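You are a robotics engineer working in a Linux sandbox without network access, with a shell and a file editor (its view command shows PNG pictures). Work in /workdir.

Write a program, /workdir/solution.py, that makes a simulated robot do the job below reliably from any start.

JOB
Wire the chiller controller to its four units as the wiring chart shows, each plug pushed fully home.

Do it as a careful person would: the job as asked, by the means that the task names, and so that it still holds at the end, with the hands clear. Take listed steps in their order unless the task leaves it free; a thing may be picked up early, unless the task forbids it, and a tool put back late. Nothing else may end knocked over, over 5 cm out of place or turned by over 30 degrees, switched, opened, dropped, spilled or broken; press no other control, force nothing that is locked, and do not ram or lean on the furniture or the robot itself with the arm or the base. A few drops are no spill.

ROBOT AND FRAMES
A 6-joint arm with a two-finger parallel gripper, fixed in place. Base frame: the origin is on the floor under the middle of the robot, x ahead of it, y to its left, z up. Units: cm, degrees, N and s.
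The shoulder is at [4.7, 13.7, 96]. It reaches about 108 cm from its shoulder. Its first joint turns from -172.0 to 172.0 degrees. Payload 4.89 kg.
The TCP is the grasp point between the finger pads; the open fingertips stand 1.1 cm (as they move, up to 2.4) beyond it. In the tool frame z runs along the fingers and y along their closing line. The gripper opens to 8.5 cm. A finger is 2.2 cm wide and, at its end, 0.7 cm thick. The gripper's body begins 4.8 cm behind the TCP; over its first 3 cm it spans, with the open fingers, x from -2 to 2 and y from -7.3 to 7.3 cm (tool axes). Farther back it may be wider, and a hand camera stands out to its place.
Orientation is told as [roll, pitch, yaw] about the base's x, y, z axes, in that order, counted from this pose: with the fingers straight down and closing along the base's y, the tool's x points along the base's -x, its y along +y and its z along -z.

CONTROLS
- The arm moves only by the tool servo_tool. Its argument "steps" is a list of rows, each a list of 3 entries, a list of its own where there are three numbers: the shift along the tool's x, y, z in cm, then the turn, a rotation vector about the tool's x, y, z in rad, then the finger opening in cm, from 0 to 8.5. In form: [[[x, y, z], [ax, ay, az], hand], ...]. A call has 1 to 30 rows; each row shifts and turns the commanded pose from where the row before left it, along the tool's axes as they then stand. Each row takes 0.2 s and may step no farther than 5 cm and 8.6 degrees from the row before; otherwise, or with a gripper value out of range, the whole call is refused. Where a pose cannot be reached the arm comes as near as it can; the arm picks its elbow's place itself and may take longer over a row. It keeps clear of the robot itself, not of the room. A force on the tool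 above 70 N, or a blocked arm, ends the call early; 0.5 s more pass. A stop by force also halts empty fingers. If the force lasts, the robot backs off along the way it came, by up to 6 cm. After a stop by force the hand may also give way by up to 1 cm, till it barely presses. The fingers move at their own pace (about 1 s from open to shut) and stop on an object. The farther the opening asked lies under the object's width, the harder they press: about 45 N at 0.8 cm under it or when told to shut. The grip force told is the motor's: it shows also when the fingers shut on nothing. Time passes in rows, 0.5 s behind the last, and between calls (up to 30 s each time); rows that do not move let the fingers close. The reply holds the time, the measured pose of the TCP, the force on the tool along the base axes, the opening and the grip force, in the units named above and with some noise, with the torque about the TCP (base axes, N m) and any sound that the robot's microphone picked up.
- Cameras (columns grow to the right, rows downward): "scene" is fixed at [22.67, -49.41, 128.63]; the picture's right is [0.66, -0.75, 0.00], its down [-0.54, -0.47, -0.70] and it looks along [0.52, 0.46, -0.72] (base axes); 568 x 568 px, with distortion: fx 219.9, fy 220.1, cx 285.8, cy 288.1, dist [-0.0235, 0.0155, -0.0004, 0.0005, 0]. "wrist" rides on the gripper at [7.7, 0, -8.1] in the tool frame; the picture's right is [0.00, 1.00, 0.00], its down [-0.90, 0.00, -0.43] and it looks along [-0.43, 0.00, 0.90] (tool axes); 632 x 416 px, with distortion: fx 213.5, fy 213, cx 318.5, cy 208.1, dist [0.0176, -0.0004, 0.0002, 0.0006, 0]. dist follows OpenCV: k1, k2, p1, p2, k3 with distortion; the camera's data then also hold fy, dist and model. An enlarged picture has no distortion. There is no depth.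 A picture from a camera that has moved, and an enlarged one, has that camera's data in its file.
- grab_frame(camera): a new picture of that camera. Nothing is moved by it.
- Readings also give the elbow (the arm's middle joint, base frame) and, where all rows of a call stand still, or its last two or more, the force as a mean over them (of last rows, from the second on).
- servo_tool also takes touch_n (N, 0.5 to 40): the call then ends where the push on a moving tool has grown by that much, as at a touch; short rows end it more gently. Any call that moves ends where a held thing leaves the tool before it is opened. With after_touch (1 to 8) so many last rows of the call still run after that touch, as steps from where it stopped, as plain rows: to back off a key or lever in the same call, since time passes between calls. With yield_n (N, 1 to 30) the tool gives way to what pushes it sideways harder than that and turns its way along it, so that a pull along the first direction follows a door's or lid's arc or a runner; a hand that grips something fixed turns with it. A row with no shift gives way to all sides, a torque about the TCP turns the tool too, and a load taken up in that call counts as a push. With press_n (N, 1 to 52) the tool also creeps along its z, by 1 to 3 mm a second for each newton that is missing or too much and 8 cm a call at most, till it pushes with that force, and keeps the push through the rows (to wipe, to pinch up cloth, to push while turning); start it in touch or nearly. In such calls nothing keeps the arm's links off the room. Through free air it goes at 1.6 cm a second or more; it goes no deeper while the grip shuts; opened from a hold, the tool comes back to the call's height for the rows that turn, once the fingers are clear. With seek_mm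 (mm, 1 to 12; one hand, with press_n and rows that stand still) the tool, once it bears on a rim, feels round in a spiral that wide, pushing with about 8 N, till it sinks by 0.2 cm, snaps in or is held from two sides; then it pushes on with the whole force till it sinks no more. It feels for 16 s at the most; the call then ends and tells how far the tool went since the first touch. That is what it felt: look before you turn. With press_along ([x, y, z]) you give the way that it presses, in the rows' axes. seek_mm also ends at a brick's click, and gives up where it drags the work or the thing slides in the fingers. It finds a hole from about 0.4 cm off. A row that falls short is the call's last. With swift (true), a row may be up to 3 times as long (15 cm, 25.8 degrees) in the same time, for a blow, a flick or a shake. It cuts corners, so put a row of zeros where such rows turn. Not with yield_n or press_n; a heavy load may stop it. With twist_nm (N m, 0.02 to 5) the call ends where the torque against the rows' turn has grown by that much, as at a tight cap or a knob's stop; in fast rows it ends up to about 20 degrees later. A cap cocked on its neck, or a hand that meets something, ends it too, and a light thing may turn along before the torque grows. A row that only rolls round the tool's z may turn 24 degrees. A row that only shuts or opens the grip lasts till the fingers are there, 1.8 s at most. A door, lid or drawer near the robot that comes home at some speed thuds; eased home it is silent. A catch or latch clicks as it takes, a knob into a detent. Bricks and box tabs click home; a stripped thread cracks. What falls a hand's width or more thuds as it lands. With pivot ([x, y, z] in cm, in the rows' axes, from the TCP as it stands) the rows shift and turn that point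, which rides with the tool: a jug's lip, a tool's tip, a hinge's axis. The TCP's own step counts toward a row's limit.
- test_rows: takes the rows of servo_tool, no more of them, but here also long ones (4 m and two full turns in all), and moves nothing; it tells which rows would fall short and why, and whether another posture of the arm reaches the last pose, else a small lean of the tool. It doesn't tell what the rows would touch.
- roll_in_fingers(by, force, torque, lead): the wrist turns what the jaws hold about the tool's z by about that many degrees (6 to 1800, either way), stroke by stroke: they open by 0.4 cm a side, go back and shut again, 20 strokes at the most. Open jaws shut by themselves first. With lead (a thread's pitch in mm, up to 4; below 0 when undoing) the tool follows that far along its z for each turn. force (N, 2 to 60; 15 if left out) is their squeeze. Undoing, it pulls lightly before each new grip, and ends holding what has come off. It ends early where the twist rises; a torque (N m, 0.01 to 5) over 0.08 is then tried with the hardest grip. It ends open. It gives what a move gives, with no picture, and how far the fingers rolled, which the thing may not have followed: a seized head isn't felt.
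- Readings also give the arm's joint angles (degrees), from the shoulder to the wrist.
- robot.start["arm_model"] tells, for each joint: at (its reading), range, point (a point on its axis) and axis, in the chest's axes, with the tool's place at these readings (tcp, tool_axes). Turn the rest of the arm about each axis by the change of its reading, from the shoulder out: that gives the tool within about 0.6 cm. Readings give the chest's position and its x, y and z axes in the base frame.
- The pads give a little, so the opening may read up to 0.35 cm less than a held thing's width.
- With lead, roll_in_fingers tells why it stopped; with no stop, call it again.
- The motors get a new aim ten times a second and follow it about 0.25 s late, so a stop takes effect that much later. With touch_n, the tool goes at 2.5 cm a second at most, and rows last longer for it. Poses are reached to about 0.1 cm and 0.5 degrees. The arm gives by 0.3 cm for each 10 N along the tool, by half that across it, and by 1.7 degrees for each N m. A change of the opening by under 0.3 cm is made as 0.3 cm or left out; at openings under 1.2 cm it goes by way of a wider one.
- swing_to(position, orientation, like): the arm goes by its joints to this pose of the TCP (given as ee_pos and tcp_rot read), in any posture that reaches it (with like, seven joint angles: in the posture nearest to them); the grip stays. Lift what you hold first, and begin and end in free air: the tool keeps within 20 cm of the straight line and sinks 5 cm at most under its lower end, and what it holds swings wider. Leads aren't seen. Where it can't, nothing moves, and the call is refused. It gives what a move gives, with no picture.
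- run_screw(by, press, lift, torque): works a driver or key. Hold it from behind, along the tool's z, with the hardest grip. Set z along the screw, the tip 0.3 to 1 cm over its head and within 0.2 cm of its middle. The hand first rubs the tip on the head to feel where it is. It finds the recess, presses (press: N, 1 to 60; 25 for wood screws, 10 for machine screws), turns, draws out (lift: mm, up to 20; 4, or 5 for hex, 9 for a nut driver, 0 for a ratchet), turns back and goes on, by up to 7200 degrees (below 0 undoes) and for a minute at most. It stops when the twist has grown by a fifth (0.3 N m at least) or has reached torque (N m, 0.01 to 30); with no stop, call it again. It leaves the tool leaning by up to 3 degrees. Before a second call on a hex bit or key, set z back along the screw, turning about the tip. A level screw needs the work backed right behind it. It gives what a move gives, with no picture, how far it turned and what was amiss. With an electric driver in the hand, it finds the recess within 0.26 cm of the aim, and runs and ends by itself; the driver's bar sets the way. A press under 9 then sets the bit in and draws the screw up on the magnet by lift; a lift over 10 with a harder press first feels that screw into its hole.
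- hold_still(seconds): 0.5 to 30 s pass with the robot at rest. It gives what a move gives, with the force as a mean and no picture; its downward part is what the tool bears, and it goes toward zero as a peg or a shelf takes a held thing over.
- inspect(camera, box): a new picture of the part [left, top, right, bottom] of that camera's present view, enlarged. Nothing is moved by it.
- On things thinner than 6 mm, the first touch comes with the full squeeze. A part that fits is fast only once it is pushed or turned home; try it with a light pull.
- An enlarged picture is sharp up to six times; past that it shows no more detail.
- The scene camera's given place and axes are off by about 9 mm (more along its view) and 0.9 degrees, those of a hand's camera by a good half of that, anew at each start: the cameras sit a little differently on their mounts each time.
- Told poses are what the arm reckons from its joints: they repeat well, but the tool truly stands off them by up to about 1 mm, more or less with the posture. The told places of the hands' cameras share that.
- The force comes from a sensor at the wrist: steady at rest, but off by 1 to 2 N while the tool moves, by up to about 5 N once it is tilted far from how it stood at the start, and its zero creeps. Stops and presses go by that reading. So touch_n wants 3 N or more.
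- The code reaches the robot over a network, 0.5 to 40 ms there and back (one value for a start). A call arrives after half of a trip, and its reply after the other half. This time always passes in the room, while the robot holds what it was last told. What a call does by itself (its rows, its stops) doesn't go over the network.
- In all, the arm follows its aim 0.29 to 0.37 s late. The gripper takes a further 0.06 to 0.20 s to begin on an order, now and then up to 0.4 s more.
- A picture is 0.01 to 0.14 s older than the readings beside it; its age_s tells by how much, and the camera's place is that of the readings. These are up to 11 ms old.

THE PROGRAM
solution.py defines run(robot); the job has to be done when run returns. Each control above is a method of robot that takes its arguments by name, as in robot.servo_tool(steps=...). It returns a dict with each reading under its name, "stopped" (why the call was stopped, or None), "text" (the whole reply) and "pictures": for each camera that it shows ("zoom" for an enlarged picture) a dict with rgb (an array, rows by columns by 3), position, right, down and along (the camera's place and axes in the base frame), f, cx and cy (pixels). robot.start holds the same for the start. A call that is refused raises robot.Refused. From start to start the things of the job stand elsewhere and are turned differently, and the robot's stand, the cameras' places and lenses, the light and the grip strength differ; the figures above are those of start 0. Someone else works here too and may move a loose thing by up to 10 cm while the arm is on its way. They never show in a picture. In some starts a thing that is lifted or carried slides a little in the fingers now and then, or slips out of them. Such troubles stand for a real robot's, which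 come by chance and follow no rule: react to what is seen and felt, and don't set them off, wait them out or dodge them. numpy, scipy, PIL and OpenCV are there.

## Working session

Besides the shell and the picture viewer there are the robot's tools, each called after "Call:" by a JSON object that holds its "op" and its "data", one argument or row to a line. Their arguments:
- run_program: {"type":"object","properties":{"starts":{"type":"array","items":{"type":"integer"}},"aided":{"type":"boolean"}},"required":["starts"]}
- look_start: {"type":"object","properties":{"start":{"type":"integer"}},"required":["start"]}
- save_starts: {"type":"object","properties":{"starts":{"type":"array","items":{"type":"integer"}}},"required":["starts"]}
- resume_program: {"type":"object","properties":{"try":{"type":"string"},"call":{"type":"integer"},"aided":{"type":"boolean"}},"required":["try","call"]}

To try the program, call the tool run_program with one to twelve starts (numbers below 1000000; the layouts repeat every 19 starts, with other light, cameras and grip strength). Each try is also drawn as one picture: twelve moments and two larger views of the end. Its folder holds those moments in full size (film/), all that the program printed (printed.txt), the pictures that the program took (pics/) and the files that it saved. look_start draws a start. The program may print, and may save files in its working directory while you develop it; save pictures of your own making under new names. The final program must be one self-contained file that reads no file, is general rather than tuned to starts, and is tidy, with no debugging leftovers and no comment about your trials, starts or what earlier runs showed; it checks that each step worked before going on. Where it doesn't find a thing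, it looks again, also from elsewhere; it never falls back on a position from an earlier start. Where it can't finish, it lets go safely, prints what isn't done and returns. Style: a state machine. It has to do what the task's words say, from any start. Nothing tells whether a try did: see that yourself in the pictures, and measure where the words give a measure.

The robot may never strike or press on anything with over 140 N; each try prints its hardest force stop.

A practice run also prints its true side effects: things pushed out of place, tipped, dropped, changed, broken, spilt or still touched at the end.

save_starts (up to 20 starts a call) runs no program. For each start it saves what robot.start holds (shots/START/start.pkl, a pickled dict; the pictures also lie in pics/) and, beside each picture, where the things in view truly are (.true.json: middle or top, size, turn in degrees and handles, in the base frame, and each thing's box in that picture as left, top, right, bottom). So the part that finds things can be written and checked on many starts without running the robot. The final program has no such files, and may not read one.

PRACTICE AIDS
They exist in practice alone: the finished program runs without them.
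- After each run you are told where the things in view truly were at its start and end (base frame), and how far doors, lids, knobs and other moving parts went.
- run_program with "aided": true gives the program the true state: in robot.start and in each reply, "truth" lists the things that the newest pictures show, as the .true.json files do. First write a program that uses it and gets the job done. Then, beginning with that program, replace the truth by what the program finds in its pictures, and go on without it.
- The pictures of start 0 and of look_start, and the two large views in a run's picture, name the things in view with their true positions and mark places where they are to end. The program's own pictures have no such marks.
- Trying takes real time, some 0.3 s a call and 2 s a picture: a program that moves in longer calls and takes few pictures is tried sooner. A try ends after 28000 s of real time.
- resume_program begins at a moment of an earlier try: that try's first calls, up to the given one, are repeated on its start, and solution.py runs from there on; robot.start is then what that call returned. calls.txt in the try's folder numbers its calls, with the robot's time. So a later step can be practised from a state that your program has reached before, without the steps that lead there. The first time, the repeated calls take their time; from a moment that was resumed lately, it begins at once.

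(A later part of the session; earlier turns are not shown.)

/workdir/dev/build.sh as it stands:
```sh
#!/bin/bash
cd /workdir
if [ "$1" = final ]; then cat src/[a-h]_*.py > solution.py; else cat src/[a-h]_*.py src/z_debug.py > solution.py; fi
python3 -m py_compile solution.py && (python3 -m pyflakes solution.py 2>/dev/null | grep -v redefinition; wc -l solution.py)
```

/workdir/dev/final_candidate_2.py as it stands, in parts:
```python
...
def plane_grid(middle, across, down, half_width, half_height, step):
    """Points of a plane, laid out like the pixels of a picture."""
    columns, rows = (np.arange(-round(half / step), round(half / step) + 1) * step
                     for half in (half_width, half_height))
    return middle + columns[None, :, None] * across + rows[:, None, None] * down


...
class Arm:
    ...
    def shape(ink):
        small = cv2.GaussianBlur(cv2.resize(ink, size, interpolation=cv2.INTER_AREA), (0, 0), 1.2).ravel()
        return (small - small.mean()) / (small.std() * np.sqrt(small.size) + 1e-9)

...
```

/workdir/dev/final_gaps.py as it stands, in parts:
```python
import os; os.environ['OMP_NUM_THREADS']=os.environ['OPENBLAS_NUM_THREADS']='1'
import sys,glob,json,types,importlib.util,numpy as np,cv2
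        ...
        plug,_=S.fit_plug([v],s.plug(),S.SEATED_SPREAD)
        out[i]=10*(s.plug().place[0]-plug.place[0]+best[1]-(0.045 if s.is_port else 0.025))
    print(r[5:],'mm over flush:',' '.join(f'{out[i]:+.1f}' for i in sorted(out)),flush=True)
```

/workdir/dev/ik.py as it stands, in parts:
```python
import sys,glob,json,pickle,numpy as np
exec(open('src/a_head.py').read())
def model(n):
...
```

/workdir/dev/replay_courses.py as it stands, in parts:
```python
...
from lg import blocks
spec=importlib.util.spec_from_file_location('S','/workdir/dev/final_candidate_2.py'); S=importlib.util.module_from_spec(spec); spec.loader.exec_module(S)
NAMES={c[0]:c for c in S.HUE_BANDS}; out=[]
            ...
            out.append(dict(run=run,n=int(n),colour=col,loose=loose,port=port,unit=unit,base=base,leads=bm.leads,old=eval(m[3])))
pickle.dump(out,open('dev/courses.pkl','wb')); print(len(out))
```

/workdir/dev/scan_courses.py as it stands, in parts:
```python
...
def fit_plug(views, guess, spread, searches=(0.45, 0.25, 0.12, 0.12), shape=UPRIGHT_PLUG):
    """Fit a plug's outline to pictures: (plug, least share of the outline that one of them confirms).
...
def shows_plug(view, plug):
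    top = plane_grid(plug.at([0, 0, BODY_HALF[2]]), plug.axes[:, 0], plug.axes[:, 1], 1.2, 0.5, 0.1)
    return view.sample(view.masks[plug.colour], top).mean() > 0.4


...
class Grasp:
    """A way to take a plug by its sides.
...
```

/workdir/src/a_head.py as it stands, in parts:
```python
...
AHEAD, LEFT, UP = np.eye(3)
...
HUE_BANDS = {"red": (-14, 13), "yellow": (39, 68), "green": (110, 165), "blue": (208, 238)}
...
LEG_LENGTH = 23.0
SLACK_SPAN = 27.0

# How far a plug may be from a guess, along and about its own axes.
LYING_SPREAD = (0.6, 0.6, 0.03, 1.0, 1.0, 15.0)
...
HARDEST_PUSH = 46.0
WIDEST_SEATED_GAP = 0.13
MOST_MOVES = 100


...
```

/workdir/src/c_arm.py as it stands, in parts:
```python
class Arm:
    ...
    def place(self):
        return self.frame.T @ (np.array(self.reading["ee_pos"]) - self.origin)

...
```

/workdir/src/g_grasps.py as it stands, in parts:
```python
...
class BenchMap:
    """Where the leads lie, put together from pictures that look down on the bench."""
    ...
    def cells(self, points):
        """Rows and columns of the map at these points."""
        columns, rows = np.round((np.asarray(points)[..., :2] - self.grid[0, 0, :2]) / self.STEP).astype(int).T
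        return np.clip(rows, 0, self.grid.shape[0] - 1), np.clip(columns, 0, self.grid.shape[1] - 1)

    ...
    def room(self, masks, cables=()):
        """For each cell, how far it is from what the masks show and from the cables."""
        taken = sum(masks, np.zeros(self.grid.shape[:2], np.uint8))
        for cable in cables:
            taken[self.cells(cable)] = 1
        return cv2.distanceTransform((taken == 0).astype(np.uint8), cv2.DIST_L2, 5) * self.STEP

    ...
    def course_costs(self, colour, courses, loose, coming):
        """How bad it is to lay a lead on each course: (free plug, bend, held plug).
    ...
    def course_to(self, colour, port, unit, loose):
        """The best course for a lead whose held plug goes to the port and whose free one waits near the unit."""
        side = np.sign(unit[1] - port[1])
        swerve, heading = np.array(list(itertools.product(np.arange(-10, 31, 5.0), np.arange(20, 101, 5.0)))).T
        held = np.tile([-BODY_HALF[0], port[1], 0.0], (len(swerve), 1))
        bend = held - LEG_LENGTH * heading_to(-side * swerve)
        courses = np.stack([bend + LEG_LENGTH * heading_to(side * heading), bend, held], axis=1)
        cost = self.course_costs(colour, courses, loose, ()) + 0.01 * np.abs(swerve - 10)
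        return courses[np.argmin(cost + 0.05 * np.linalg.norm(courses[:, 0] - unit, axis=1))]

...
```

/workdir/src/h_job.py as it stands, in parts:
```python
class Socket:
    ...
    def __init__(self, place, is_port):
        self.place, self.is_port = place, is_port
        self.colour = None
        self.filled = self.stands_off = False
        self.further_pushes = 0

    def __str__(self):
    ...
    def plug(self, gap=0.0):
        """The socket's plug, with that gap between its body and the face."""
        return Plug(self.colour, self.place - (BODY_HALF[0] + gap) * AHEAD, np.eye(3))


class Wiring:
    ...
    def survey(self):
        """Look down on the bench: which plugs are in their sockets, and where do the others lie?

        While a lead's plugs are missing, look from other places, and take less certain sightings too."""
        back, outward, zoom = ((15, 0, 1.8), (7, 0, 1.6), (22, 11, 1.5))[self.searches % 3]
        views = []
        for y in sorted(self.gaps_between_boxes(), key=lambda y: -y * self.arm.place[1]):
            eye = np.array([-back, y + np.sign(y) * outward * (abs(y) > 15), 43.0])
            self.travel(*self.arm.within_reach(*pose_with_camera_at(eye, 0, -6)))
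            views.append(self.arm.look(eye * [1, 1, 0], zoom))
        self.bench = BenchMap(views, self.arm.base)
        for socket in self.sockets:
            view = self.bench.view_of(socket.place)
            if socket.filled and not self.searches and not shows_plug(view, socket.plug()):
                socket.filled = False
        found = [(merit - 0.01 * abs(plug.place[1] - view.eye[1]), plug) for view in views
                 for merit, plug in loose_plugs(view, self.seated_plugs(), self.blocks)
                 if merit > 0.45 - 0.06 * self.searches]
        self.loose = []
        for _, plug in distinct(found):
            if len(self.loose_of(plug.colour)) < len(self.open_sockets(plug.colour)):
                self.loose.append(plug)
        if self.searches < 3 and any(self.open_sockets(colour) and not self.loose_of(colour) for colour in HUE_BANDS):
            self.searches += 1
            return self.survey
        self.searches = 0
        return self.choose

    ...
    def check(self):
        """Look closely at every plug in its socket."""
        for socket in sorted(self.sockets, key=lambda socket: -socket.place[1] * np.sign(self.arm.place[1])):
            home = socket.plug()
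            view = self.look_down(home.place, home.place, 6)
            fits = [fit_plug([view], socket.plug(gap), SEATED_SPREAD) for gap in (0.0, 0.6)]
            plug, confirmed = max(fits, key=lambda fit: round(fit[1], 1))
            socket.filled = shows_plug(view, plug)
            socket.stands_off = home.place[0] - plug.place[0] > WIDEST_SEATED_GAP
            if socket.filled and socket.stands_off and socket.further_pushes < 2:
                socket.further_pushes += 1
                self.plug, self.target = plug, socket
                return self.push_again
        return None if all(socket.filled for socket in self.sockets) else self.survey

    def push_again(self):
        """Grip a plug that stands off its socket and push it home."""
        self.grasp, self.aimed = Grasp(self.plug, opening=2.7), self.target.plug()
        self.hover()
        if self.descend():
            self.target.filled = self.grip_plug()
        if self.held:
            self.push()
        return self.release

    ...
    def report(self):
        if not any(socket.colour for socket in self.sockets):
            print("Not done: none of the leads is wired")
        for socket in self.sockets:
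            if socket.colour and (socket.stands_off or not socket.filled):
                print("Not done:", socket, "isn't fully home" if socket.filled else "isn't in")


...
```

```bash
cd /workdir && cp -r src /tmp/src_candidate2 && python3 - <<'EOF'
import re
p='src/g_grasps.py'; s=open(p).read()
old='''        """The best course for a lead whose held plug goes to the port and whose free one waits near the unit."""
'''
new='''        """The best course for a lead whose held plug goes to the port and whose free one waits near the unit.

        The cable draws the free plug a little way towards the port as it is laid."""
'''
assert old in s; s=s.replace(old,new)
old='''        cost = self.course_costs(colour, courses, loose, ()) + 0.01 * np.abs(swerve - 10)
'''
new='''        as_laid = courses - np.outer([CREEP, 0, 0], side * LEFT)
        cost = self.course_costs(colour, as_laid, loose, ()) + 0.01 * np.abs(swerve - 10)
'''
assert old in s; s=s.replace(old,new)
open(p,'w').write(s)
p='src/a_head.py'; s=open(p).read()
s=s.replace("SLACK_SPAN = 27.0\n","SLACK_SPAN = 27.0\nCREEP = 3.5\n")
open(p,'w').write(s)
EOF
cat src/[a-h]_*.py > /tmp/new.py
cat > dev/cmp_courses.py <<'EOF'
import sys,pickle,importlib.util,numpy as np,cv2
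def load(p):
    spec=importlib.util.spec_from_file_location('S',p); S=importlib.util.module_from_spec(spec); spec.loader.exec_module(S); return S
O,N=load('/workdir/dev/final_candidate_2.py'),load('/tmp/new.py')
BGR=dict(red=(0,0,220),yellow=(0,190,220),green=(0,160,0),blue=(220,60,0))
def bm(S,d):
    b=S.BenchMap.__new__(S.BenchMap); b.base=d['base']; b.leads=d['leads']; b.grid=S.plane_grid(np.array([-18.0,5,.5]),S.AHEAD,S.LEFT,17.6,50,.2); return b
ims=[]; seen=set()
for d in pickle.load(open('dev/courses.pkl','rb')):
    o,n=[bm(S,d).course_to(d['colour'],d['port'],d['unit'],d['loose']) for S in (O,N)]
    if np.abs(o-n).max()>.1:
        f=lambda c:c[:2,:2].round().astype(int).tolist()
        key=(d['colour'],str(f(o)),str(f(n)))
        print(d['run'],d['n'],d['colour'],f(o),'->',f(n),d['loose'])
        if key in seen: continue
        seen.add(key)
        b=bm(N,d); im=np.full((*b.grid.shape[:2],3),255,np.uint8)
        for c,m in d['leads'].items():
            if c!=d['colour']: im[m>0]=BGR[c]
        for c,col in ((o,(170,170,170)),(n,(0,0,0))):
            r,k=b.cells(c); cv2.polylines(im,[np.column_stack([k,r]).astype(np.int32)],False,col,1)
        im=np.ascontiguousarray(im.transpose(1,0,2)[::-1,::-1]); cv2.putText(im,d['run'][4:]+' '+d['colour'],(2,170),0,.45,(0,0,0)); im[-1]=0; im[:,-1]=0; ims.append(im)
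while len(ims)%3: ims.append(ims[0]*0+255)
cv2.imwrite('/tmp/courses.png',np.vstack([np.hstack(ims[i:i+3]) for i in range(0,len(ims),3)]))
EOF
python3 dev/cmp_courses.py
```

```text
021_start128 102 red [[-18, 20], [-24, -3]] -> [[-15, 12], [-24, -9]] ['green', 'red']
021_start128 123 green [[-7, -26], [-23, -10]] -> [[-8, -30], [-22, -12]] ['green']
021_start129 72 yellow [[-7, -12], [-24, 3]] -> [[-7, -16], [-24, 1]] ['blue', 'green', 'yellow']
021_start129 79 yellow [[-7, -12], [-24, 3]] -> [[-7, -16], [-24, 1]] ['blue', 'green', 'yellow']
021_start129 87 yellow [[-7, -12], [-24, 3]] -> [[-7, -16], [-24, 1]] ['blue', 'green', 'yellow']
021_start129 115 green [[-7, -26], [-23, -10]] -> [[-8, -30], [-22, -12]] ['blue', 'green']
021_start129 136 blue [[-7, 26], [-23, 10]] -> [[-8, 30], [-22, 12]] ['blue']
021_start130 64 green [[-7, -26], [-23, -10]] -> [[-8, -30], [-22, -12]] ['blue', 'green']
021_start131 94 green [[-7, -26], [-23, -10]] -> [[-8, -30], [-22, -12]] ['blue', 'green']
021_start131 115 blue [[-7, 26], [-23, 10]] -> [[-8, 30], [-22, 12]] ['blue']
021_start133 88 green [[-7, -26], [-23, -10]] -> [[-8, -30], [-22, -12]] ['blue', 'green']
021_start133 116 blue [[-7, 26], [-23, 10]] -> [[-8, 30], [-22, 12]] ['blue']
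021_start134 37 red [[-7, 4], [-24, -11]] -> [[-8, 21], [-22, 3]] ['blue', 'green', 'red', 'yellow']
021_start134 58 yellow [[-7, -23], [-21, -5]] -> [[-7, -4], [-24, 11]] ['blue', 'green', 'yellow']
021_start134 79 green [[-7, -26], [-23, -10]] -> [[-8, -28], [-23, -10]] ['blue', 'green']
021_start134 100 blue [[-7, 26], [-23, 10]] -> [[-8, 30], [-22, 12]] ['blue']
021_start134 107 blue [[-7, 26], [-23, 10]] -> [[-8, 30], [-22, 12]] ['blue']
021_start134 112 blue [[-7, 26], [-23, 10]] -> [[-8, 30], [-22, 12]] ['blue']
021_start134 118 blue [[-7, 26], [-23, 10]] -> [[-8, 30], [-22, 12]] ['blue']
021_start135 68 red [[-7, 16], [-24, -1]] -> [[-7, 18], [-23, 1]] ['blue', 'red', 'yellow']
021_start135 76 red [[-7, 16], [-24, -1]] -> [[-7, 18], [-23, 1]] ['blue', 'red', 'yellow']
021_start135 97 yellow [[-14, -10], [-24, 11]] -> [[-15, -12], [-24, 9]] ['blue', 'yellow']
021_start136 33 yellow [[-7, -18], [-23, -1]] -> [[-8, -21], [-22, -3]] ['blue', 'green', 'red', 'yellow']
021_start136 41 yellow [[-7, -18], [-23, -1]] -> [[-8, -21], [-22, -3]] ['blue', 'green', 'red', 'yellow']
021_start136 62 red [[-13, 11], [-24, -9]] -> [[-7, 4], [-24, -11]] ['blue', 'green', 'red']
021_start136 70 red [[-11, 10], [-24, -9]] -> [[-7, 4], [-24, -11]] ['blue', 'green', 'red']
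021_start136 78 red [[-13, 11], [-24, -9]] -> [[-7, 4], [-24, -11]] ['blue', 'green', 'red']
021_start136 99 green [[-7, -26], [-23, -10]] -> [[-8, -30], [-22, -12]] ['blue', 'green']
021_start137 50 yellow [[-7, -12], [-24, 3]] -> [[-7, -16], [-24, 1]] ['blue', 'green', 'yellow']
021_start137 71 green [[-7, -26], [-23, -10]] -> [[-8, -30], [-22, -12]] ['blue', 'green']
023_start144 43 yellow [[-7, -12], [-24, 3]] -> [[-7, -16], [-24, 1]] ['blue', 'green', 'yellow']
023_start144 64 green [[-7, -26], [-23, -10]] -> [[-8, -30], [-22, -12]] ['blue', 'green']
023_start144 69 green [[-7, -26], [-23, -10]] -> [[-8, -30], [-22, -12]] ['blue', 'green']
023_start144 74 green [[-7, -26], [-23, -10]] -> [[-8, -30], [-22, -12]] ['blue', 'green']
023_start144 82 green [[-7, -26], [-23, -10]] -> [[-8, -30], [-22, -12]] ['blue', 'green']
023_start144 103 blue [[-7, 26], [-23, 10]] -> [[-8, 30], [-22, 12]] ['blue']
023_start145 22 red [[-7, 4], [-24, -11]] -> [[-7, 23], [-21, 5]] ['blue', 'green', 'red', 'yellow']
023_start145 51 blue [[-7, 26], [-23, 10]] -> [[-7, 31], [-21, 14]] ['blue', 'green', 'yellow']
023_start146 51 green [[-7, -13], [-24, 2]] -> [[-7, -15], [-24, 0]] ['blue', 'green', 'red']
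023_start146 72 red [[-7, 12], [-24, -3]] -> [[-7, 16], [-24, -1]] ['blue', 'red']
023_start147 80 red [[-7, 12], [-24, -3]] -> [[-7, 18], [-23, 1]] ['green', 'red']
023_start147 101 green [[-7, -26], [-23, -10]] -> [[-8, -28], [-23, -10]] ['green']
023_start148 38 blue [[-7, 13], [-24, -2]] -> [[-7, 31], [-21, 14]] ['blue', 'green', 'red', 'yellow']
023_start148 75 red [[-7, 16], [-24, -1]] -> [[-7, 18], [-23, 1]] ['green', 'red', 'yellow']
023_start148 96 yellow [[-7, -12], [-24, 3]] -> [[-7, -16], [-24, 1]] ['green', 'yellow']
023_start148 117 green [[-7, -26], [-23, -10]] -> [[-8, -28], [-23, -10]] ['green']
023_start149 64 green [[-7, -26], [-23, -10]] -> [[-8, -30], [-22, -12]] ['blue', 'green']
027_start152 30 red [[-7, 4], [-24, -11]] -> [[-7, 23], [-21, 5]] ['blue', 'green', 'red', 'yellow']
027_start163 22 red [[-7, 4], [-24, -11]] -> [[-7, 18], [-23, 1]] ['blue', 'green', 'red', 'yellow']
027_start163 43 yellow [[-7, -12], [-24, 3]] -> [[-8, -14], [-24, 3]] ['blue', 'green', 'yellow']
027_start163 72 green [[-7, -26], [-23, -10]] -> [[-8, -30], [-22, -12]] ['blue', 'green']
027_start164 22 red [[-7, 4], [-24, -11]] -> [[-7, 23], [-21, 5]] ['blue', 'green', 'red', 'yellow']
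027_start164 85 blue [[-7, 26], [-23, 10]] -> [[-8, 28], [-23, 10]] ['blue']
027_start169 64 green [[-7, -26], [-23, -10]] -> [[-8, -28], [-23, -10]] ['blue', 'green']
027_start169 85 blue [[-7, 26], [-23, 10]] -> [[-8, 30], [-22, 12]] ['blue']
030_start171 30 red [[-7, 4], [-24, -11]] -> [[-7, 23], [-21, 5]] ['blue', 'green', 'red', 'yellow']
030_start171 93 blue [[-7, 26], [-23, 10]] -> [[-8, 30], [-22, 12]] ['blue']
030_start174 30 yellow [[-7, -18], [-23, -1]] -> [[-8, -21], [-22, -3]] ['blue', 'green', 'red', 'yellow']
030_start174 51 red [[-11, 8], [-24, -11]] -> [[-14, 10], [-24, -11]] ['blue', 'green', 'red']
030_start174 72 green [[-7, -26], [-23, -10]] -> [[-8, -28], [-23, -10]] ['blue', 'green']
030_start176 64 green [[-7, -26], [-23, -10]] -> [[-8, -30], [-22, -12]] ['blue', 'green']
030_start176 85 blue [[-7, 26], [-23, 10]] -> [[-8, 30], [-22, 12]] ['blue']
030_start177 43 blue [[-11, 23], [-24, 4]] -> [[-7, 15], [-24, 0]] ['blue', 'green', 'yellow']
030_start177 64 yellow [[-7, -12], [-24, 3]] -> [[-7, -16], [-24, 1]] ['green', 'yellow']
030_start182 22 red [[-7, 16], [-24, -1]] -> [[-7, 18], [-23, 1]] ['blue', 'green', 'red', 'yellow']
030_start182 43 yellow [[-8, -12], [-24, 5]] -> [[-10, -13], [-24, 5]] ['blue', 'green', 'yellow']
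030_start182 64 green [[-7, -26], [-23, -10]] -> [[-8, -30], [-22, -12]] ['blue', 'green']
030_start182 85 blue [[-7, 26], [-23, 10]] -> [[-8, 30], [-22, 12]] ['blue']
030_start184 51 green [[-7, -13], [-24, 2]] -> [[-7, -15], [-24, 0]] ['blue', 'green', 'red']
030_start184 72 red [[-7, 12], [-24, -3]] -> [[-7, 16], [-24, -1]] ['blue', 'red']
030_start186 78 red [[-7, 16], [-24, -1]] -> [[-7, 18], [-23, 1]] ['green', 'red', 'yellow']
030_start186 99 yellow [[-7, -12], [-24, 3]] -> [[-7, -16], [-24, 1]] ['green', 'yellow']
030_start186 120 green [[-7, -26], [-23, -10]] -> [[-8, -30], [-22, -12]] ['green']
030_start190 30 red [[-7, 4], [-24, -11]] -> [[-7, 23], [-21, 5]] ['blue', 'green', 'red', 'yellow']
030_start190 93 blue [[-7, 26], [-23, 10]] -> [[-8, 30], [-22, 12]] ['blue']
031_start209 55 yellow [[-7, -16], [-24, 1]] -> [[-7, -18], [-23, -1]] ['blue', 'red', 'yellow']
031_start209 76 red [[-7, 12], [-24, -3]] -> [[-7, 16], [-24, -1]] ['blue', 'red']
031_start213 76 yellow [[-7, -12], [-24, 3]] -> [[-7, -18], [-23, -1]] ['blue', 'yellow']
031_start213 116 blue [[-7, 26], [-23, 10]] -> [[-8, 28], [-23, 10]] ['blue']
033_start163 52 yellow [[-7, -12], [-24, 3]] -> [[-8, -14], [-24, 3]] ['blue', 'green', 'yellow']
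033_start163 61 yellow [[-7, -12], [-24, 3]] -> [[-8, -14], [-24, 3]] ['blue', 'green', 'yellow']
033_start163 82 green [[-7, -26], [-23, -10]] -> [[-8, -30], [-22, -12]] ['blue', 'green']
033_start186 65 yellow [[-7, -12], [-24, 3]] -> [[-7, -16], [-24, 1]] ['blue', 'green', 'yellow']
033_start186 86 green [[-7, -26], [-23, -10]] -> [[-8, -30], [-22, -12]] ['blue', 'green']
033_start186 107 blue [[-7, 26], [-23, 10]] -> [[-8, 30], [-22, 12]] ['blue']
033_start5012 86 yellow [[-7, -12], [-24, 3]] -> [[-7, -16], [-24, 1]] ['green', 'yellow']
033_start5012 107 green [[-7, -26], [-23, -10]] -> [[-8, -30], [-22, -12]] ['green']
033_start7607 72 yellow [[-7, -12], [-24, 3]] -> [[-7, -18], [-23, -1]] ['blue', 'yellow']
033_start7607 146 blue [[-7, 26], [-23, 10]] -> [[-8, 30], [-22, 12]] ['blue']
```

```bash
cd /workdir && python3 - <<'EOF'
p='src/g_grasps.py'; s=open(p).read()
old='''        The cable draws the free plug a little way towards the port as it is laid."""
'''
new='''        The free plug creeps towards the port as the cable is laid, and must not get under a fitted lead."""
'''
assert old in s; s=s.replace(old,new)
old='''        as_laid = courses - np.outer([CREEP, 0, 0], side * LEFT)
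        cost = self.course_costs(colour, as_laid, loose, ()) + 0.01 * np.abs(swerve - 10)
'''
new='''        fitted_room = self.room([self.leads[other] for other in HUE_BANDS if other not in loose])
        cost = self.course_costs(colour, courses, loose, ()) + 0.01 * np.abs(swerve - 10)
        cost += np.maximum(3.5 - fitted_room[self.cells(courses[:, 0] - CREEP * side * LEFT)], 0) ** 2
'''
assert old in s; s=s.replace(old,new)
open(p,'w').write(s)
EOF
cat src/[a-h]_*.py > /tmp/new.py; python3 dev/cmp_courses.py
```

```text
021_start129 72 yellow [[-7, -12], [-24, 3]] -> [[-7, -16], [-24, 1]] ['blue', 'green', 'yellow']
021_start129 79 yellow [[-7, -12], [-24, 3]] -> [[-7, -16], [-24, 1]] ['blue', 'green', 'yellow']
021_start129 87 yellow [[-7, -12], [-24, 3]] -> [[-7, -16], [-24, 1]] ['blue', 'green', 'yellow']
021_start136 70 red [[-11, 10], [-24, -9]] -> [[-13, 11], [-24, -9]] ['blue', 'green', 'red']
021_start137 50 yellow [[-7, -12], [-24, 3]] -> [[-7, -16], [-24, 1]] ['blue', 'green', 'yellow']
023_start144 43 yellow [[-7, -12], [-24, 3]] -> [[-7, -16], [-24, 1]] ['blue', 'green', 'yellow']
023_start146 72 red [[-7, 12], [-24, -3]] -> [[-7, 16], [-24, -1]] ['blue', 'red']
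023_start147 80 red [[-7, 12], [-24, -3]] -> [[-7, 16], [-24, -1]] ['green', 'red']
023_start148 96 yellow [[-7, -12], [-24, 3]] -> [[-7, -16], [-24, 1]] ['green', 'yellow']
027_start163 43 yellow [[-7, -12], [-24, 3]] -> [[-8, -14], [-24, 3]] ['blue', 'green', 'yellow']
030_start174 51 red [[-11, 8], [-24, -11]] -> [[-13, 9], [-24, -11]] ['blue', 'green', 'red']
030_start177 64 yellow [[-7, -12], [-24, 3]] -> [[-7, -16], [-24, 1]] ['green', 'yellow']
030_start182 43 yellow [[-8, -12], [-24, 5]] -> [[-11, -10], [-24, 9]] ['blue', 'green', 'yellow']
030_start184 72 red [[-7, 12], [-24, -3]] -> [[-7, 16], [-24, -1]] ['blue', 'red']
030_start186 99 yellow [[-7, -12], [-24, 3]] -> [[-7, -16], [-24, 1]] ['green', 'yellow']
031_start209 76 red [[-7, 12], [-24, -3]] -> [[-7, 16], [-24, -1]] ['blue', 'red']
031_start213 76 yellow [[-7, -12], [-24, 3]] -> [[-7, -16], [-24, 1]] ['blue', 'yellow']
033_start163 52 yellow [[-7, -12], [-24, 3]] -> [[-8, -12], [-24, 5]] ['blue', 'green', 'yellow']
033_start163 61 yellow [[-7, -12], [-24, 3]] -> [[-8, -12], [-24, 5]] ['blue', 'green', 'yellow']
033_start186 65 yellow [[-7, -12], [-24, 3]] -> [[-7, -16], [-24, 1]] ['blue', 'green', 'yellow']
033_start5012 86 yellow [[-7, -12], [-24, 3]] -> [[-7, -16], [-24, 1]] ['green', 'yellow']
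033_start7607 72 yellow [[-7, -12], [-24, 3]] -> [[-7, -16], [-24, 1]] ['blue', 'yellow']
```

View /tmp/courses.png

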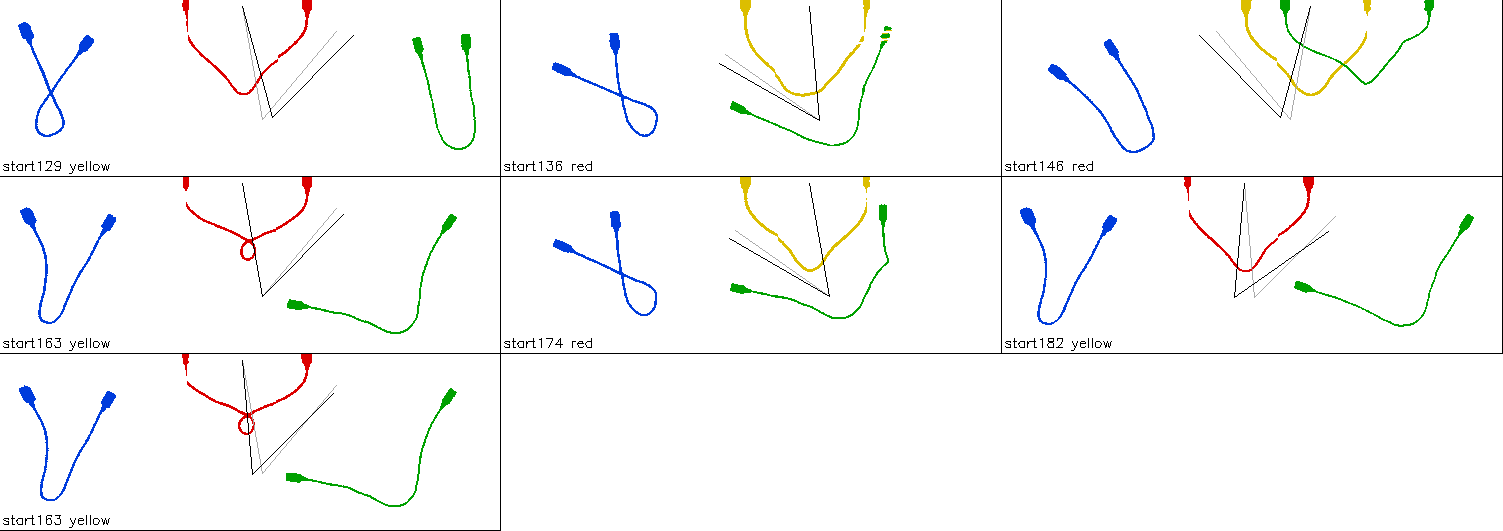

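```bash
cd /workdir && sed -i 's/np.maximum(3.5 - fitted_room/np.maximum(4.0 - fitted_room/' src/g_grasps.py && cat src/[a-h]_*.py > /tmp/new.py; python3 dev/cmp_courses.py
```

```text
021_start129 72 yellow [[-7, -12], [-24, 3]] -> [[-7, -16], [-24, 1]] ['blue', 'green', 'yellow']
021_start129 79 yellow [[-7, -12], [-24, 3]] -> [[-7, -16], [-24, 1]] ['blue', 'green', 'yellow']
021_start129 87 yellow [[-7, -12], [-24, 3]] -> [[-7, -16], [-24, 1]] ['blue', 'green', 'yellow']
021_start135 97 yellow [[-14, -10], [-24, 11]] -> [[-18, -12], [-24, 11]] ['blue', 'yellow']
021_start136 70 red [[-11, 10], [-24, -9]] -> [[-13, 11], [-24, -9]] ['blue', 'green', 'red']
021_start137 50 yellow [[-7, -12], [-24, 3]] -> [[-7, -16], [-24, 1]] ['blue', 'green', 'yellow']
023_start144 43 yellow [[-7, -12], [-24, 3]] -> [[-7, -16], [-24, 1]] ['blue', 'green', 'yellow']
023_start146 72 red [[-7, 12], [-24, -3]] -> [[-7, 16], [-24, -1]] ['blue', 'red']
023_start147 80 red [[-7, 12], [-24, -3]] -> [[-7, 16], [-24, -1]] ['green', 'red']
023_start148 96 yellow [[-7, -12], [-24, 3]] -> [[-7, -16], [-24, 1]] ['green', 'yellow']
027_start163 43 yellow [[-7, -12], [-24, 3]] -> [[-8, -14], [-24, 3]] ['blue', 'green', 'yellow']
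030_start174 51 red [[-11, 8], [-24, -11]] -> [[-13, 9], [-24, -11]] ['blue', 'green', 'red']
030_start177 43 blue [[-11, 23], [-24, 4]] -> [[-13, 22], [-24, 2]] ['blue', 'green', 'yellow']
030_start177 64 yellow [[-7, -12], [-24, 3]] -> [[-7, -16], [-24, 1]] ['green', 'yellow']
030_start182 43 yellow [[-8, -12], [-24, 5]] -> [[-10, -13], [-24, 5]] ['blue', 'green', 'yellow']
030_start184 72 red [[-7, 12], [-24, -3]] -> [[-7, 16], [-24, -1]] ['blue', 'red']
030_start186 99 yellow [[-7, -12], [-24, 3]] -> [[-7, -16], [-24, 1]] ['green', 'yellow']
031_start209 76 red [[-7, 12], [-24, -3]] -> [[-7, 16], [-24, -1]] ['blue', 'red']
031_start213 76 yellow [[-7, -12], [-24, 3]] -> [[-7, -16], [-24, 1]] ['blue', 'yellow']
033_start163 52 yellow [[-7, -12], [-24, 3]] -> [[-10, -13], [-24, 5]] ['blue', 'green', 'yellow']
033_start163 61 yellow [[-7, -12], [-24, 3]] -> [[-10, -13], [-24, 5]] ['blue', 'green', 'yellow']
033_start186 65 yellow [[-7, -12], [-24, 3]] -> [[-7, -16], [-24, 1]] ['blue', 'green', 'yellow']
033_start5012 86 yellow [[-7, -12], [-24, 3]] -> [[-7, -16], [-24, 1]] ['green', 'yellow']
033_start7607 72 yellow [[-7, -12], [-24, 3]] -> [[-7, -16], [-24, 1]] ['blue', 'yellow']
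```

```bash
cd /workdir && cat > dev/raw_gaps.py <<'EOF'
import os; os.environ['OMP_NUM_THREADS']=os.environ['OPENBLAS_NUM_THREADS']='1'
src=open('/workdir/dev/final_gaps.py').read()
src=src.replace("out[i]=10*(","raw[i]=10*(s.plug().place[0]-max([S.fit_plug([v],s.plug(g),S.SEATED_SPREAD) for g in (0,.6)],key=lambda f:round(f[1],1))[0].place[0]); out[i]=10*(").replace("out={}","out={}; raw={}")
src=src.replace(",flush=True)",",'| raw-median',' '.join(f'{raw[i]-np.median(list(raw.values())):+.1f}' for i in sorted(out)),'| median %+.1f'%np.median(list(raw.values())),flush=True)")
exec(src)
EOF
python3 dev/raw_gaps.py '032_*'; python3 dev/raw_gaps.py '02[45]_*'; python3 dev/raw_gaps.py '03[01]_*'
```

```text
032_start7600 mm over flush: -0.1 -0.2 -0.1 +0.1 -0.0 +0.1 +0.1 -0.3 | raw-median +0.3 +0.0 -0.2 +0.2 -0.1 -0.0 +0.1 -0.2 | median -0.4
032_start7601 mm over flush: -0.1 +0.1 -0.1 +0.0 +0.1 -0.1 -0.1 +0.0 | raw-median +0.3 +0.1 +0.1 -0.1 +0.1 -0.1 -0.5 -0.4 | median -0.4
032_start7602 mm over flush: +0.0 -0.0 +0.0 -0.0 -0.1 -0.1 +0.3 -0.1 | raw-median -0.1 +0.2 +0.6 +0.1 -0.2 -0.1 +0.1 -0.4 | median -0.3
032_start7603 mm over flush: +0.2 +0.1 +0.0 +0.0 -0.4 -0.0 -0.0 +0.0 | raw-median +0.3 -0.2 +0.2 +0.1 -0.4 -0.1 +0.1 -0.2 | median -0.2
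032_start7604 mm over flush: +0.2 -0.0 +0.1 +0.3 -0.1 -0.0 +0.0 -0.0 | raw-median +0.3 +0.1 -0.0 +0.0 +0.0 -0.0 -0.3 -0.1 | median +0.1
032_start7605 mm over flush: -0.1 +0.0 -0.0 -0.0 -0.0 +0.2 +0.0 +0.1 | raw-median +0.1 -0.0 +0.0 -0.4 -0.5 +0.0 -0.0 +0.0 | median +0.0
032_start7606 mm over flush: +0.0 +0.1 -0.0 -0.1 -0.0 -0.1 -0.1 -0.0 | raw-median -0.0 +0.0 -0.0 +0.3 +0.0 -0.1 -0.2 +0.3 | median -0.1
032_start7607 mm over flush: +0.1 -0.1 +0.1 +0.9 -0.0 -0.1 -0.0 -0.0 | raw-median +0.2 -0.2 +0.2 +1.2 -0.2 -0.4 -0.3 +0.2 | median -0.1
032_start7608 mm over flush: -0.1 +0.0 +0.1 -0.0 +0.1 +0.1 +0.1 +0.5 | raw-median +0.0 -0.0 +0.2 +0.1 -0.2 -0.1 -0.1 +0.3 | median -0.2
032_start7609 mm over flush: +0.3 +0.0 +0.1 +0.1 +0.0 -0.1 -0.0 -0.0 | raw-median +0.4 +0.2 +0.2 +0.4 -0.2 -0.2 -0.2 -0.3 | median -0.3
024_start5000 mm over flush: +0.2 +0.1 +0.0 +0.1 -0.1 +0.0 -0.0 +0.1 | raw-median +0.4 +0.1 -0.1 +0.1 -0.2 -0.2 -0.1 +0.1 | median -0.1
024_start5001 mm over flush: +0.1 +0.0 -0.0 +0.1 -0.1 -0.1 -0.1 -0.1 | raw-median +0.1 -0.5 +0.2 +0.4 +0.0 -0.2 -0.1 -0.0 | median -0.2
024_start5002 mm over flush: -0.1 -0.0 -0.0 -0.1 +0.0 +0.1 +0.1 -0.2 | raw-median +0.3 +0.2 +0.0 -0.0 -0.3 -0.4 +0.1 -0.0 | median -0.2
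024_start5003 mm over flush: +0.0 +0.0 +0.0 -0.1 +0.2 +0.3 +0.1 +0.2 | raw-median -0.2 -0.3 +0.1 -0.1 +0.1 +0.3 -0.3 +0.2 | median +0.0
024_start5004 mm over flush: +0.1 +0.1 +0.1 -0.0 +0.1 +0.2 +0.0 +0.0 | raw-median +0.6 +0.3 -0.0 -0.4 -0.0 +0.3 -0.2 +0.0 | median -0.0
024_start5005 mm over flush: -0.0 +0.1 -0.1 +0.4 +0.2 -0.1 +0.0 -0.3 | raw-median -0.2 +0.2 +0.1 +0.5 +0.4 -0.1 -0.2 -0.5 | median -0.2
024_start5006 mm over flush: +0.3 +0.1 -0.0 +0.1 +0.0 +0.2 -0.0 +0.2 | raw-median +0.0 -0.1 -0.0 +0.3 -0.3 +0.3 -0.2 +0.0 | median -0.1
024_start5007 mm over flush: -0.0 -0.1 -0.0 -0.0 +0.0 -0.1 +0.1 -0.0 | raw-median -0.0 +0.2 +0.0 -0.1 +0.1 -0.2 +0.1 -0.3 | median -0.1
024_start5008 mm over flush: -0.0 +0.1 +0.1 +0.1 +0.0 +0.3 +0.1 +0.1 | raw-median -0.0 -0.2 -0.2 +0.1 +0.0 -0.2 +0.0 +0.0 | median +0.5
024_start5009 mm over flush: +0.1 +0.1 -0.0 -0.2 -0.1 -0.1 +0.0 +0.1 | raw-median +0.0 +0.2 -0.0 -0.1 -0.2 +0.2 -0.3 +0.2 | median +0.1
025_start5010 mm over flush: +0.4 -0.1 -0.1 +0.1 -0.3 +0.0 +0.1 +0.1 | raw-median +0.3 -0.1 -0.0 +0.0 -0.7 -0.3 +0.1 +0.2 | median -0.2
025_start5011 mm over flush: -0.1 +0.0 -0.0 +0.0 +0.0 +0.2 +0.1 -0.0 | raw-median +0.2 +0.3 -0.1 -0.0 -0.0 +0.0 -0.0 +0.1 | median -0.2
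025_start5012 mm over flush: +0.1 -0.0 -0.1 +0.7 -0.0 +0.1 +0.1 -0.1 | raw-median +0.1 +0.2 -0.3 +0.5 -0.0 -0.2 +0.0 -0.4 | median -0.0
025_start5013 mm over flush: +0.0 +0.1 -0.0 +0.1 +0.2 +0.1 +0.0 +0.1 | raw-median +0.1 +0.0 -0.2 +0.2 +0.6 -0.0 -0.1 -0.0 | median +0.2
025_start5014 mm over flush: +0.0 -0.0 +0.2 -0.0 +0.1 +0.1 +0.2 -0.1 | raw-median +0.0 +0.0 +0.1 -0.1 -0.2 -0.3 -0.0 +0.2 | median +0.0
025_start5015 mm over flush: +0.0 -0.1 -0.0 +0.0 +0.1 -0.2 +0.1 -0.1 | raw-median +0.4 +0.3 +0.1 +0.1 -0.3 -0.3 -0.1 -0.1 | median -0.5
025_start5016 mm over flush: +0.2 +0.1 +0.0 +0.6 +0.0 +0.3 +0.2 +0.1 | raw-median +0.0 -0.0 -0.5 +0.2 +0.1 +0.2 -0.3 -0.4 | median +0.2
025_start5017 mm over flush: +0.1 +0.1 +0.1 +0.1 -0.1 -0.0 +0.0 -0.1 | raw-median +0.2 +0.1 +0.2 -0.1 -0.5 -0.4 +0.1 -0.5 | median -0.1
025_start5018 mm over flush: -0.0 -0.1 -0.0 -0.1 -0.1 +0.1 +0.0 -0.1 | raw-median +0.3 +0.1 +0.1 -0.2 -0.1 -0.1 -0.2 +0.1 | median -0.3
025_start731942 mm over flush: +0.0 -0.1 -0.2 +0.0 -0.1 +0.0 -0.1 -0.1 | raw-median +0.2 -0.0 -0.1 +0.2 -0.1 +0.3 +0.0 -0.2 | median -0.3
030_start171 mm over flush: +0.2 -0.0 -0.0 -0.0 -0.1 +0.1 -0.0 +0.0 | raw-median +0.4 +0.0 -0.1 -0.0 -0.0 -0.0 +0.1 +0.1 | median -0.1
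030_start174 mm over flush: +0.1 -0.0 -0.1 -0.0 -0.0 -0.0 +0.1 +0.1 | raw-median +0.1 +0.0 -0.0 +0.0 -0.1 +0.1 -0.4 -0.3 | median -0.2
030_start176 mm over flush: +0.1 -0.1 -0.1 +0.0 -0.0 +0.1 -0.0 +0.0 | raw-median +0.3 +0.1 +0.2 +0.1 -0.4 -0.1 -0.2 -0.1 | median -0.3
030_start177 mm over flush: -0.1 -0.1 -0.1 +0.1 +0.0 +0.2 -0.0 +0.0 | raw-median +0.0 -0.1 +0.0 +0.0 -0.2 -0.0 -0.3 +0.1 | median -0.1
030_start182 mm over flush: -0.0 +0.1 +0.1 +0.0 -0.1 +0.1 +0.1 +0.1 | raw-median -0.0 +0.1 -0.1 +0.2 +0.2 +0.0 -0.2 -0.5 | median +0.2
030_start184 mm over flush: +0.0 -0.1 +0.1 +0.0 -0.3 -0.0 +0.2 +0.1 | raw-median +0.1 +0.0 +0.2 -0.1 -0.1 -0.3 -0.0 +0.1 | median -0.3
030_start186 mm over flush: +0.0 -0.0 +0.1 +0.3 +0.0 +0.2 +0.1 +0.1 | raw-median +0.2 +0.0 +0.1 -0.0 -0.0 -0.1 -0.2 +0.1 | median +0.3
030_start190 mm over flush: +0.1 +0.1 -0.1 +0.1 +0.1 -0.1 +0.0 -0.3 | raw-median +0.0 +0.0 -0.0 -0.0 +0.1 -0.0 +0.2 -0.1 | median -0.0
031_start209 mm over flush: +0.1 -0.2 +0.1 -0.1 +0.0 +0.1 +0.2 +0.1 | raw-median +0.2 +0.0 +0.3 +0.6 -0.0 -0.3 -0.1 -0.3 | median -0.1
031_start213 mm over flush: -0.1 -0.1 -0.1 +0.8 -0.1 +0.1 -0.2 +0.1 | raw-median +0.1 +0.2 +0.1 +1.0 -0.2 -0.1 -0.3 -0.3 | median -0.4
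```

```bash
cd /workdir && python3 - <<'EOF'
p='src/h_job.py'; s=open(p).read()
def rep(a,b):
    global s
    assert s.count(a)==1,a; s=s.replace(a,b)
rep('''        self.colour = None
        self.filled = self.stands_off = False
        self.further_pushes = 0
''','''        self.colour, self.filled = None, False

        # Its plug as the last check showed it, the gap before it, and how often it was pushed again.
        self.seen, self.gap, self.further_pushes = None, 0.0, 0
''')
rep('''        """Look closely at every plug in its socket."""
''','''        """Look closely at every plug in its socket; none may stand out farther than the others do."""
''')
rep('''            plug, confirmed = max(fits, key=lambda fit: round(fit[1], 1))
            socket.filled = shows_plug(view, plug)
            socket.stands_off = home.place[0] - plug.place[0] > WIDEST_SEATED_GAP
            if socket.filled and socket.stands_off and socket.further_pushes < 2:
                socket.further_pushes += 1
                self.plug, self.target = plug, socket
                return self.push_again
        return None if all(socket.filled for socket in self.sockets) else self.survey
''','''            socket.seen = max(fits, key=lambda fit: round(fit[1], 1))[0]
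            socket.filled, socket.gap = shows_plug(view, socket.seen), home.place[0] - socket.seen.place[0]
        if not all(socket.filled for socket in self.sockets):
            return self.survey
        flush = min(np.median([socket.gap for socket in self.sockets]) + GAP_SCATTER, WIDEST_SEATED_GAP)
        self.target = next((socket for socket in self.sockets if socket.gap > flush and socket.further_pushes < 2), None)
        return self.push_again if self.target else None
''')
rep('''        self.grasp, self.aimed = Grasp(self.plug, opening=2.7), self.target.plug()
''','''        self.target.further_pushes += 1
        self.plug, self.aimed = self.target.seen, self.target.plug()
        self.grasp = Grasp(self.plug, opening=2.7)
''')
rep('''(socket.stands_off or not socket.filled)''','''(socket.gap > WIDEST_SEATED_GAP or not socket.filled)''')
rep('''        self.target = next((socket for socket in self.sockets if socket.gap > flush and socket.further_pushes < 2), None)
        return self.push_again if self.target else None
''','''        for socket in self.sockets:
            if socket.gap > flush and socket.further_pushes < 2:
                self.target = socket
                return self.push_again
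        return None
''')
open(p,'w').write(s)
p='src/a_head.py'; s=open(p).read()
rep("WIDEST_SEATED_GAP = 0.13\n","WIDEST_SEATED_GAP = 0.13\nGAP_SCATTER = 0.06\n")
open(p,'w').write(s)
EOF
diff -r /tmp/src_candidate2 src; dev/build.sh; head -50 dev/inject_*.py | grep -n -i -B3 -A25 "push_again\|further\|stands_off" | head -80
```

```text
diff -r /tmp/src_candidate2/a_head.py src/a_head.py
64a65
> CREEP = 3.5
82a84
> GAP_SCATTER = 0.06
diff -r /tmp/src_candidate2/g_grasps.py src/g_grasps.py
269c269,271
<         """The best course for a lead whose held plug goes to the port and whose free one waits near the unit."""
---
>         """The best course for a lead whose held plug goes to the port and whose free one waits near the unit.
> 
>         The free plug creeps towards the port as the cable is laid, and must not get under a fitted lead."""
274a277
>         fitted_room = self.room([self.leads[other] for other in HUE_BANDS if other not in loose])
275a279
>         cost += np.maximum(4.0 - fitted_room[self.cells(courses[:, 0] - CREEP * side * LEFT)], 0) ** 2
diff -r /tmp/src_candidate2/h_job.py src/h_job.py
8,10c8,11
<         self.colour = None
<         self.filled = self.stands_off = False
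<         self.further_pushes = 0
---
>         self.colour, self.filled = None, False
> 
>         # Its plug as the last check showed it, the gap before it, and how often it was pushed again.
>         self.seen, self.gap, self.further_pushes = None, 0.0, 0
602c603
<         """Look closely at every plug in its socket."""
---
>         """Look closely at every plug in its socket; none may stand out farther than the others do."""
607,612c608,615
<             plug, confirmed = max(fits, key=lambda fit: round(fit[1], 1))
<             socket.filled = shows_plug(view, plug)
<             socket.stands_off = home.place[0] - plug.place[0] > WIDEST_SEATED_GAP
<             if socket.filled and socket.stands_off and socket.further_pushes < 2:
<                 socket.further_pushes += 1
<                 self.plug, self.target = plug, socket
---
>             socket.seen = max(fits, key=lambda fit: round(fit[1], 1))[0]
>             socket.filled, socket.gap = shows_plug(view, socket.seen), home.place[0] - socket.seen.place[0]
>         if not all(socket.filled for socket in self.sockets):
>             return self.survey
>         flush = min(np.median([socket.gap for socket in self.sockets]) + GAP_SCATTER, WIDEST_SEATED_GAP)
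>         for socket in self.sockets:
>             if socket.gap > flush and socket.further_pushes < 2:
>                 self.target = socket
614c617
<         return None if all(socket.filled for socket in self.sockets) else self.survey
---
>         return None
618c621,623
<         self.grasp, self.aimed = Grasp(self.plug, opening=2.7), self.target.plug()
---
>         self.target.further_pushes += 1
>         self.plug, self.aimed = self.target.seen, self.target.plug()
>         self.grasp = Grasp(self.plug, opening=2.7)
641c646
<             if socket.colour and (socket.stands_off or not socket.filled):
---
>             if socket.colour and (socket.gap > WIDEST_SEATED_GAP or not socket.filled):
1735 solution.py
```

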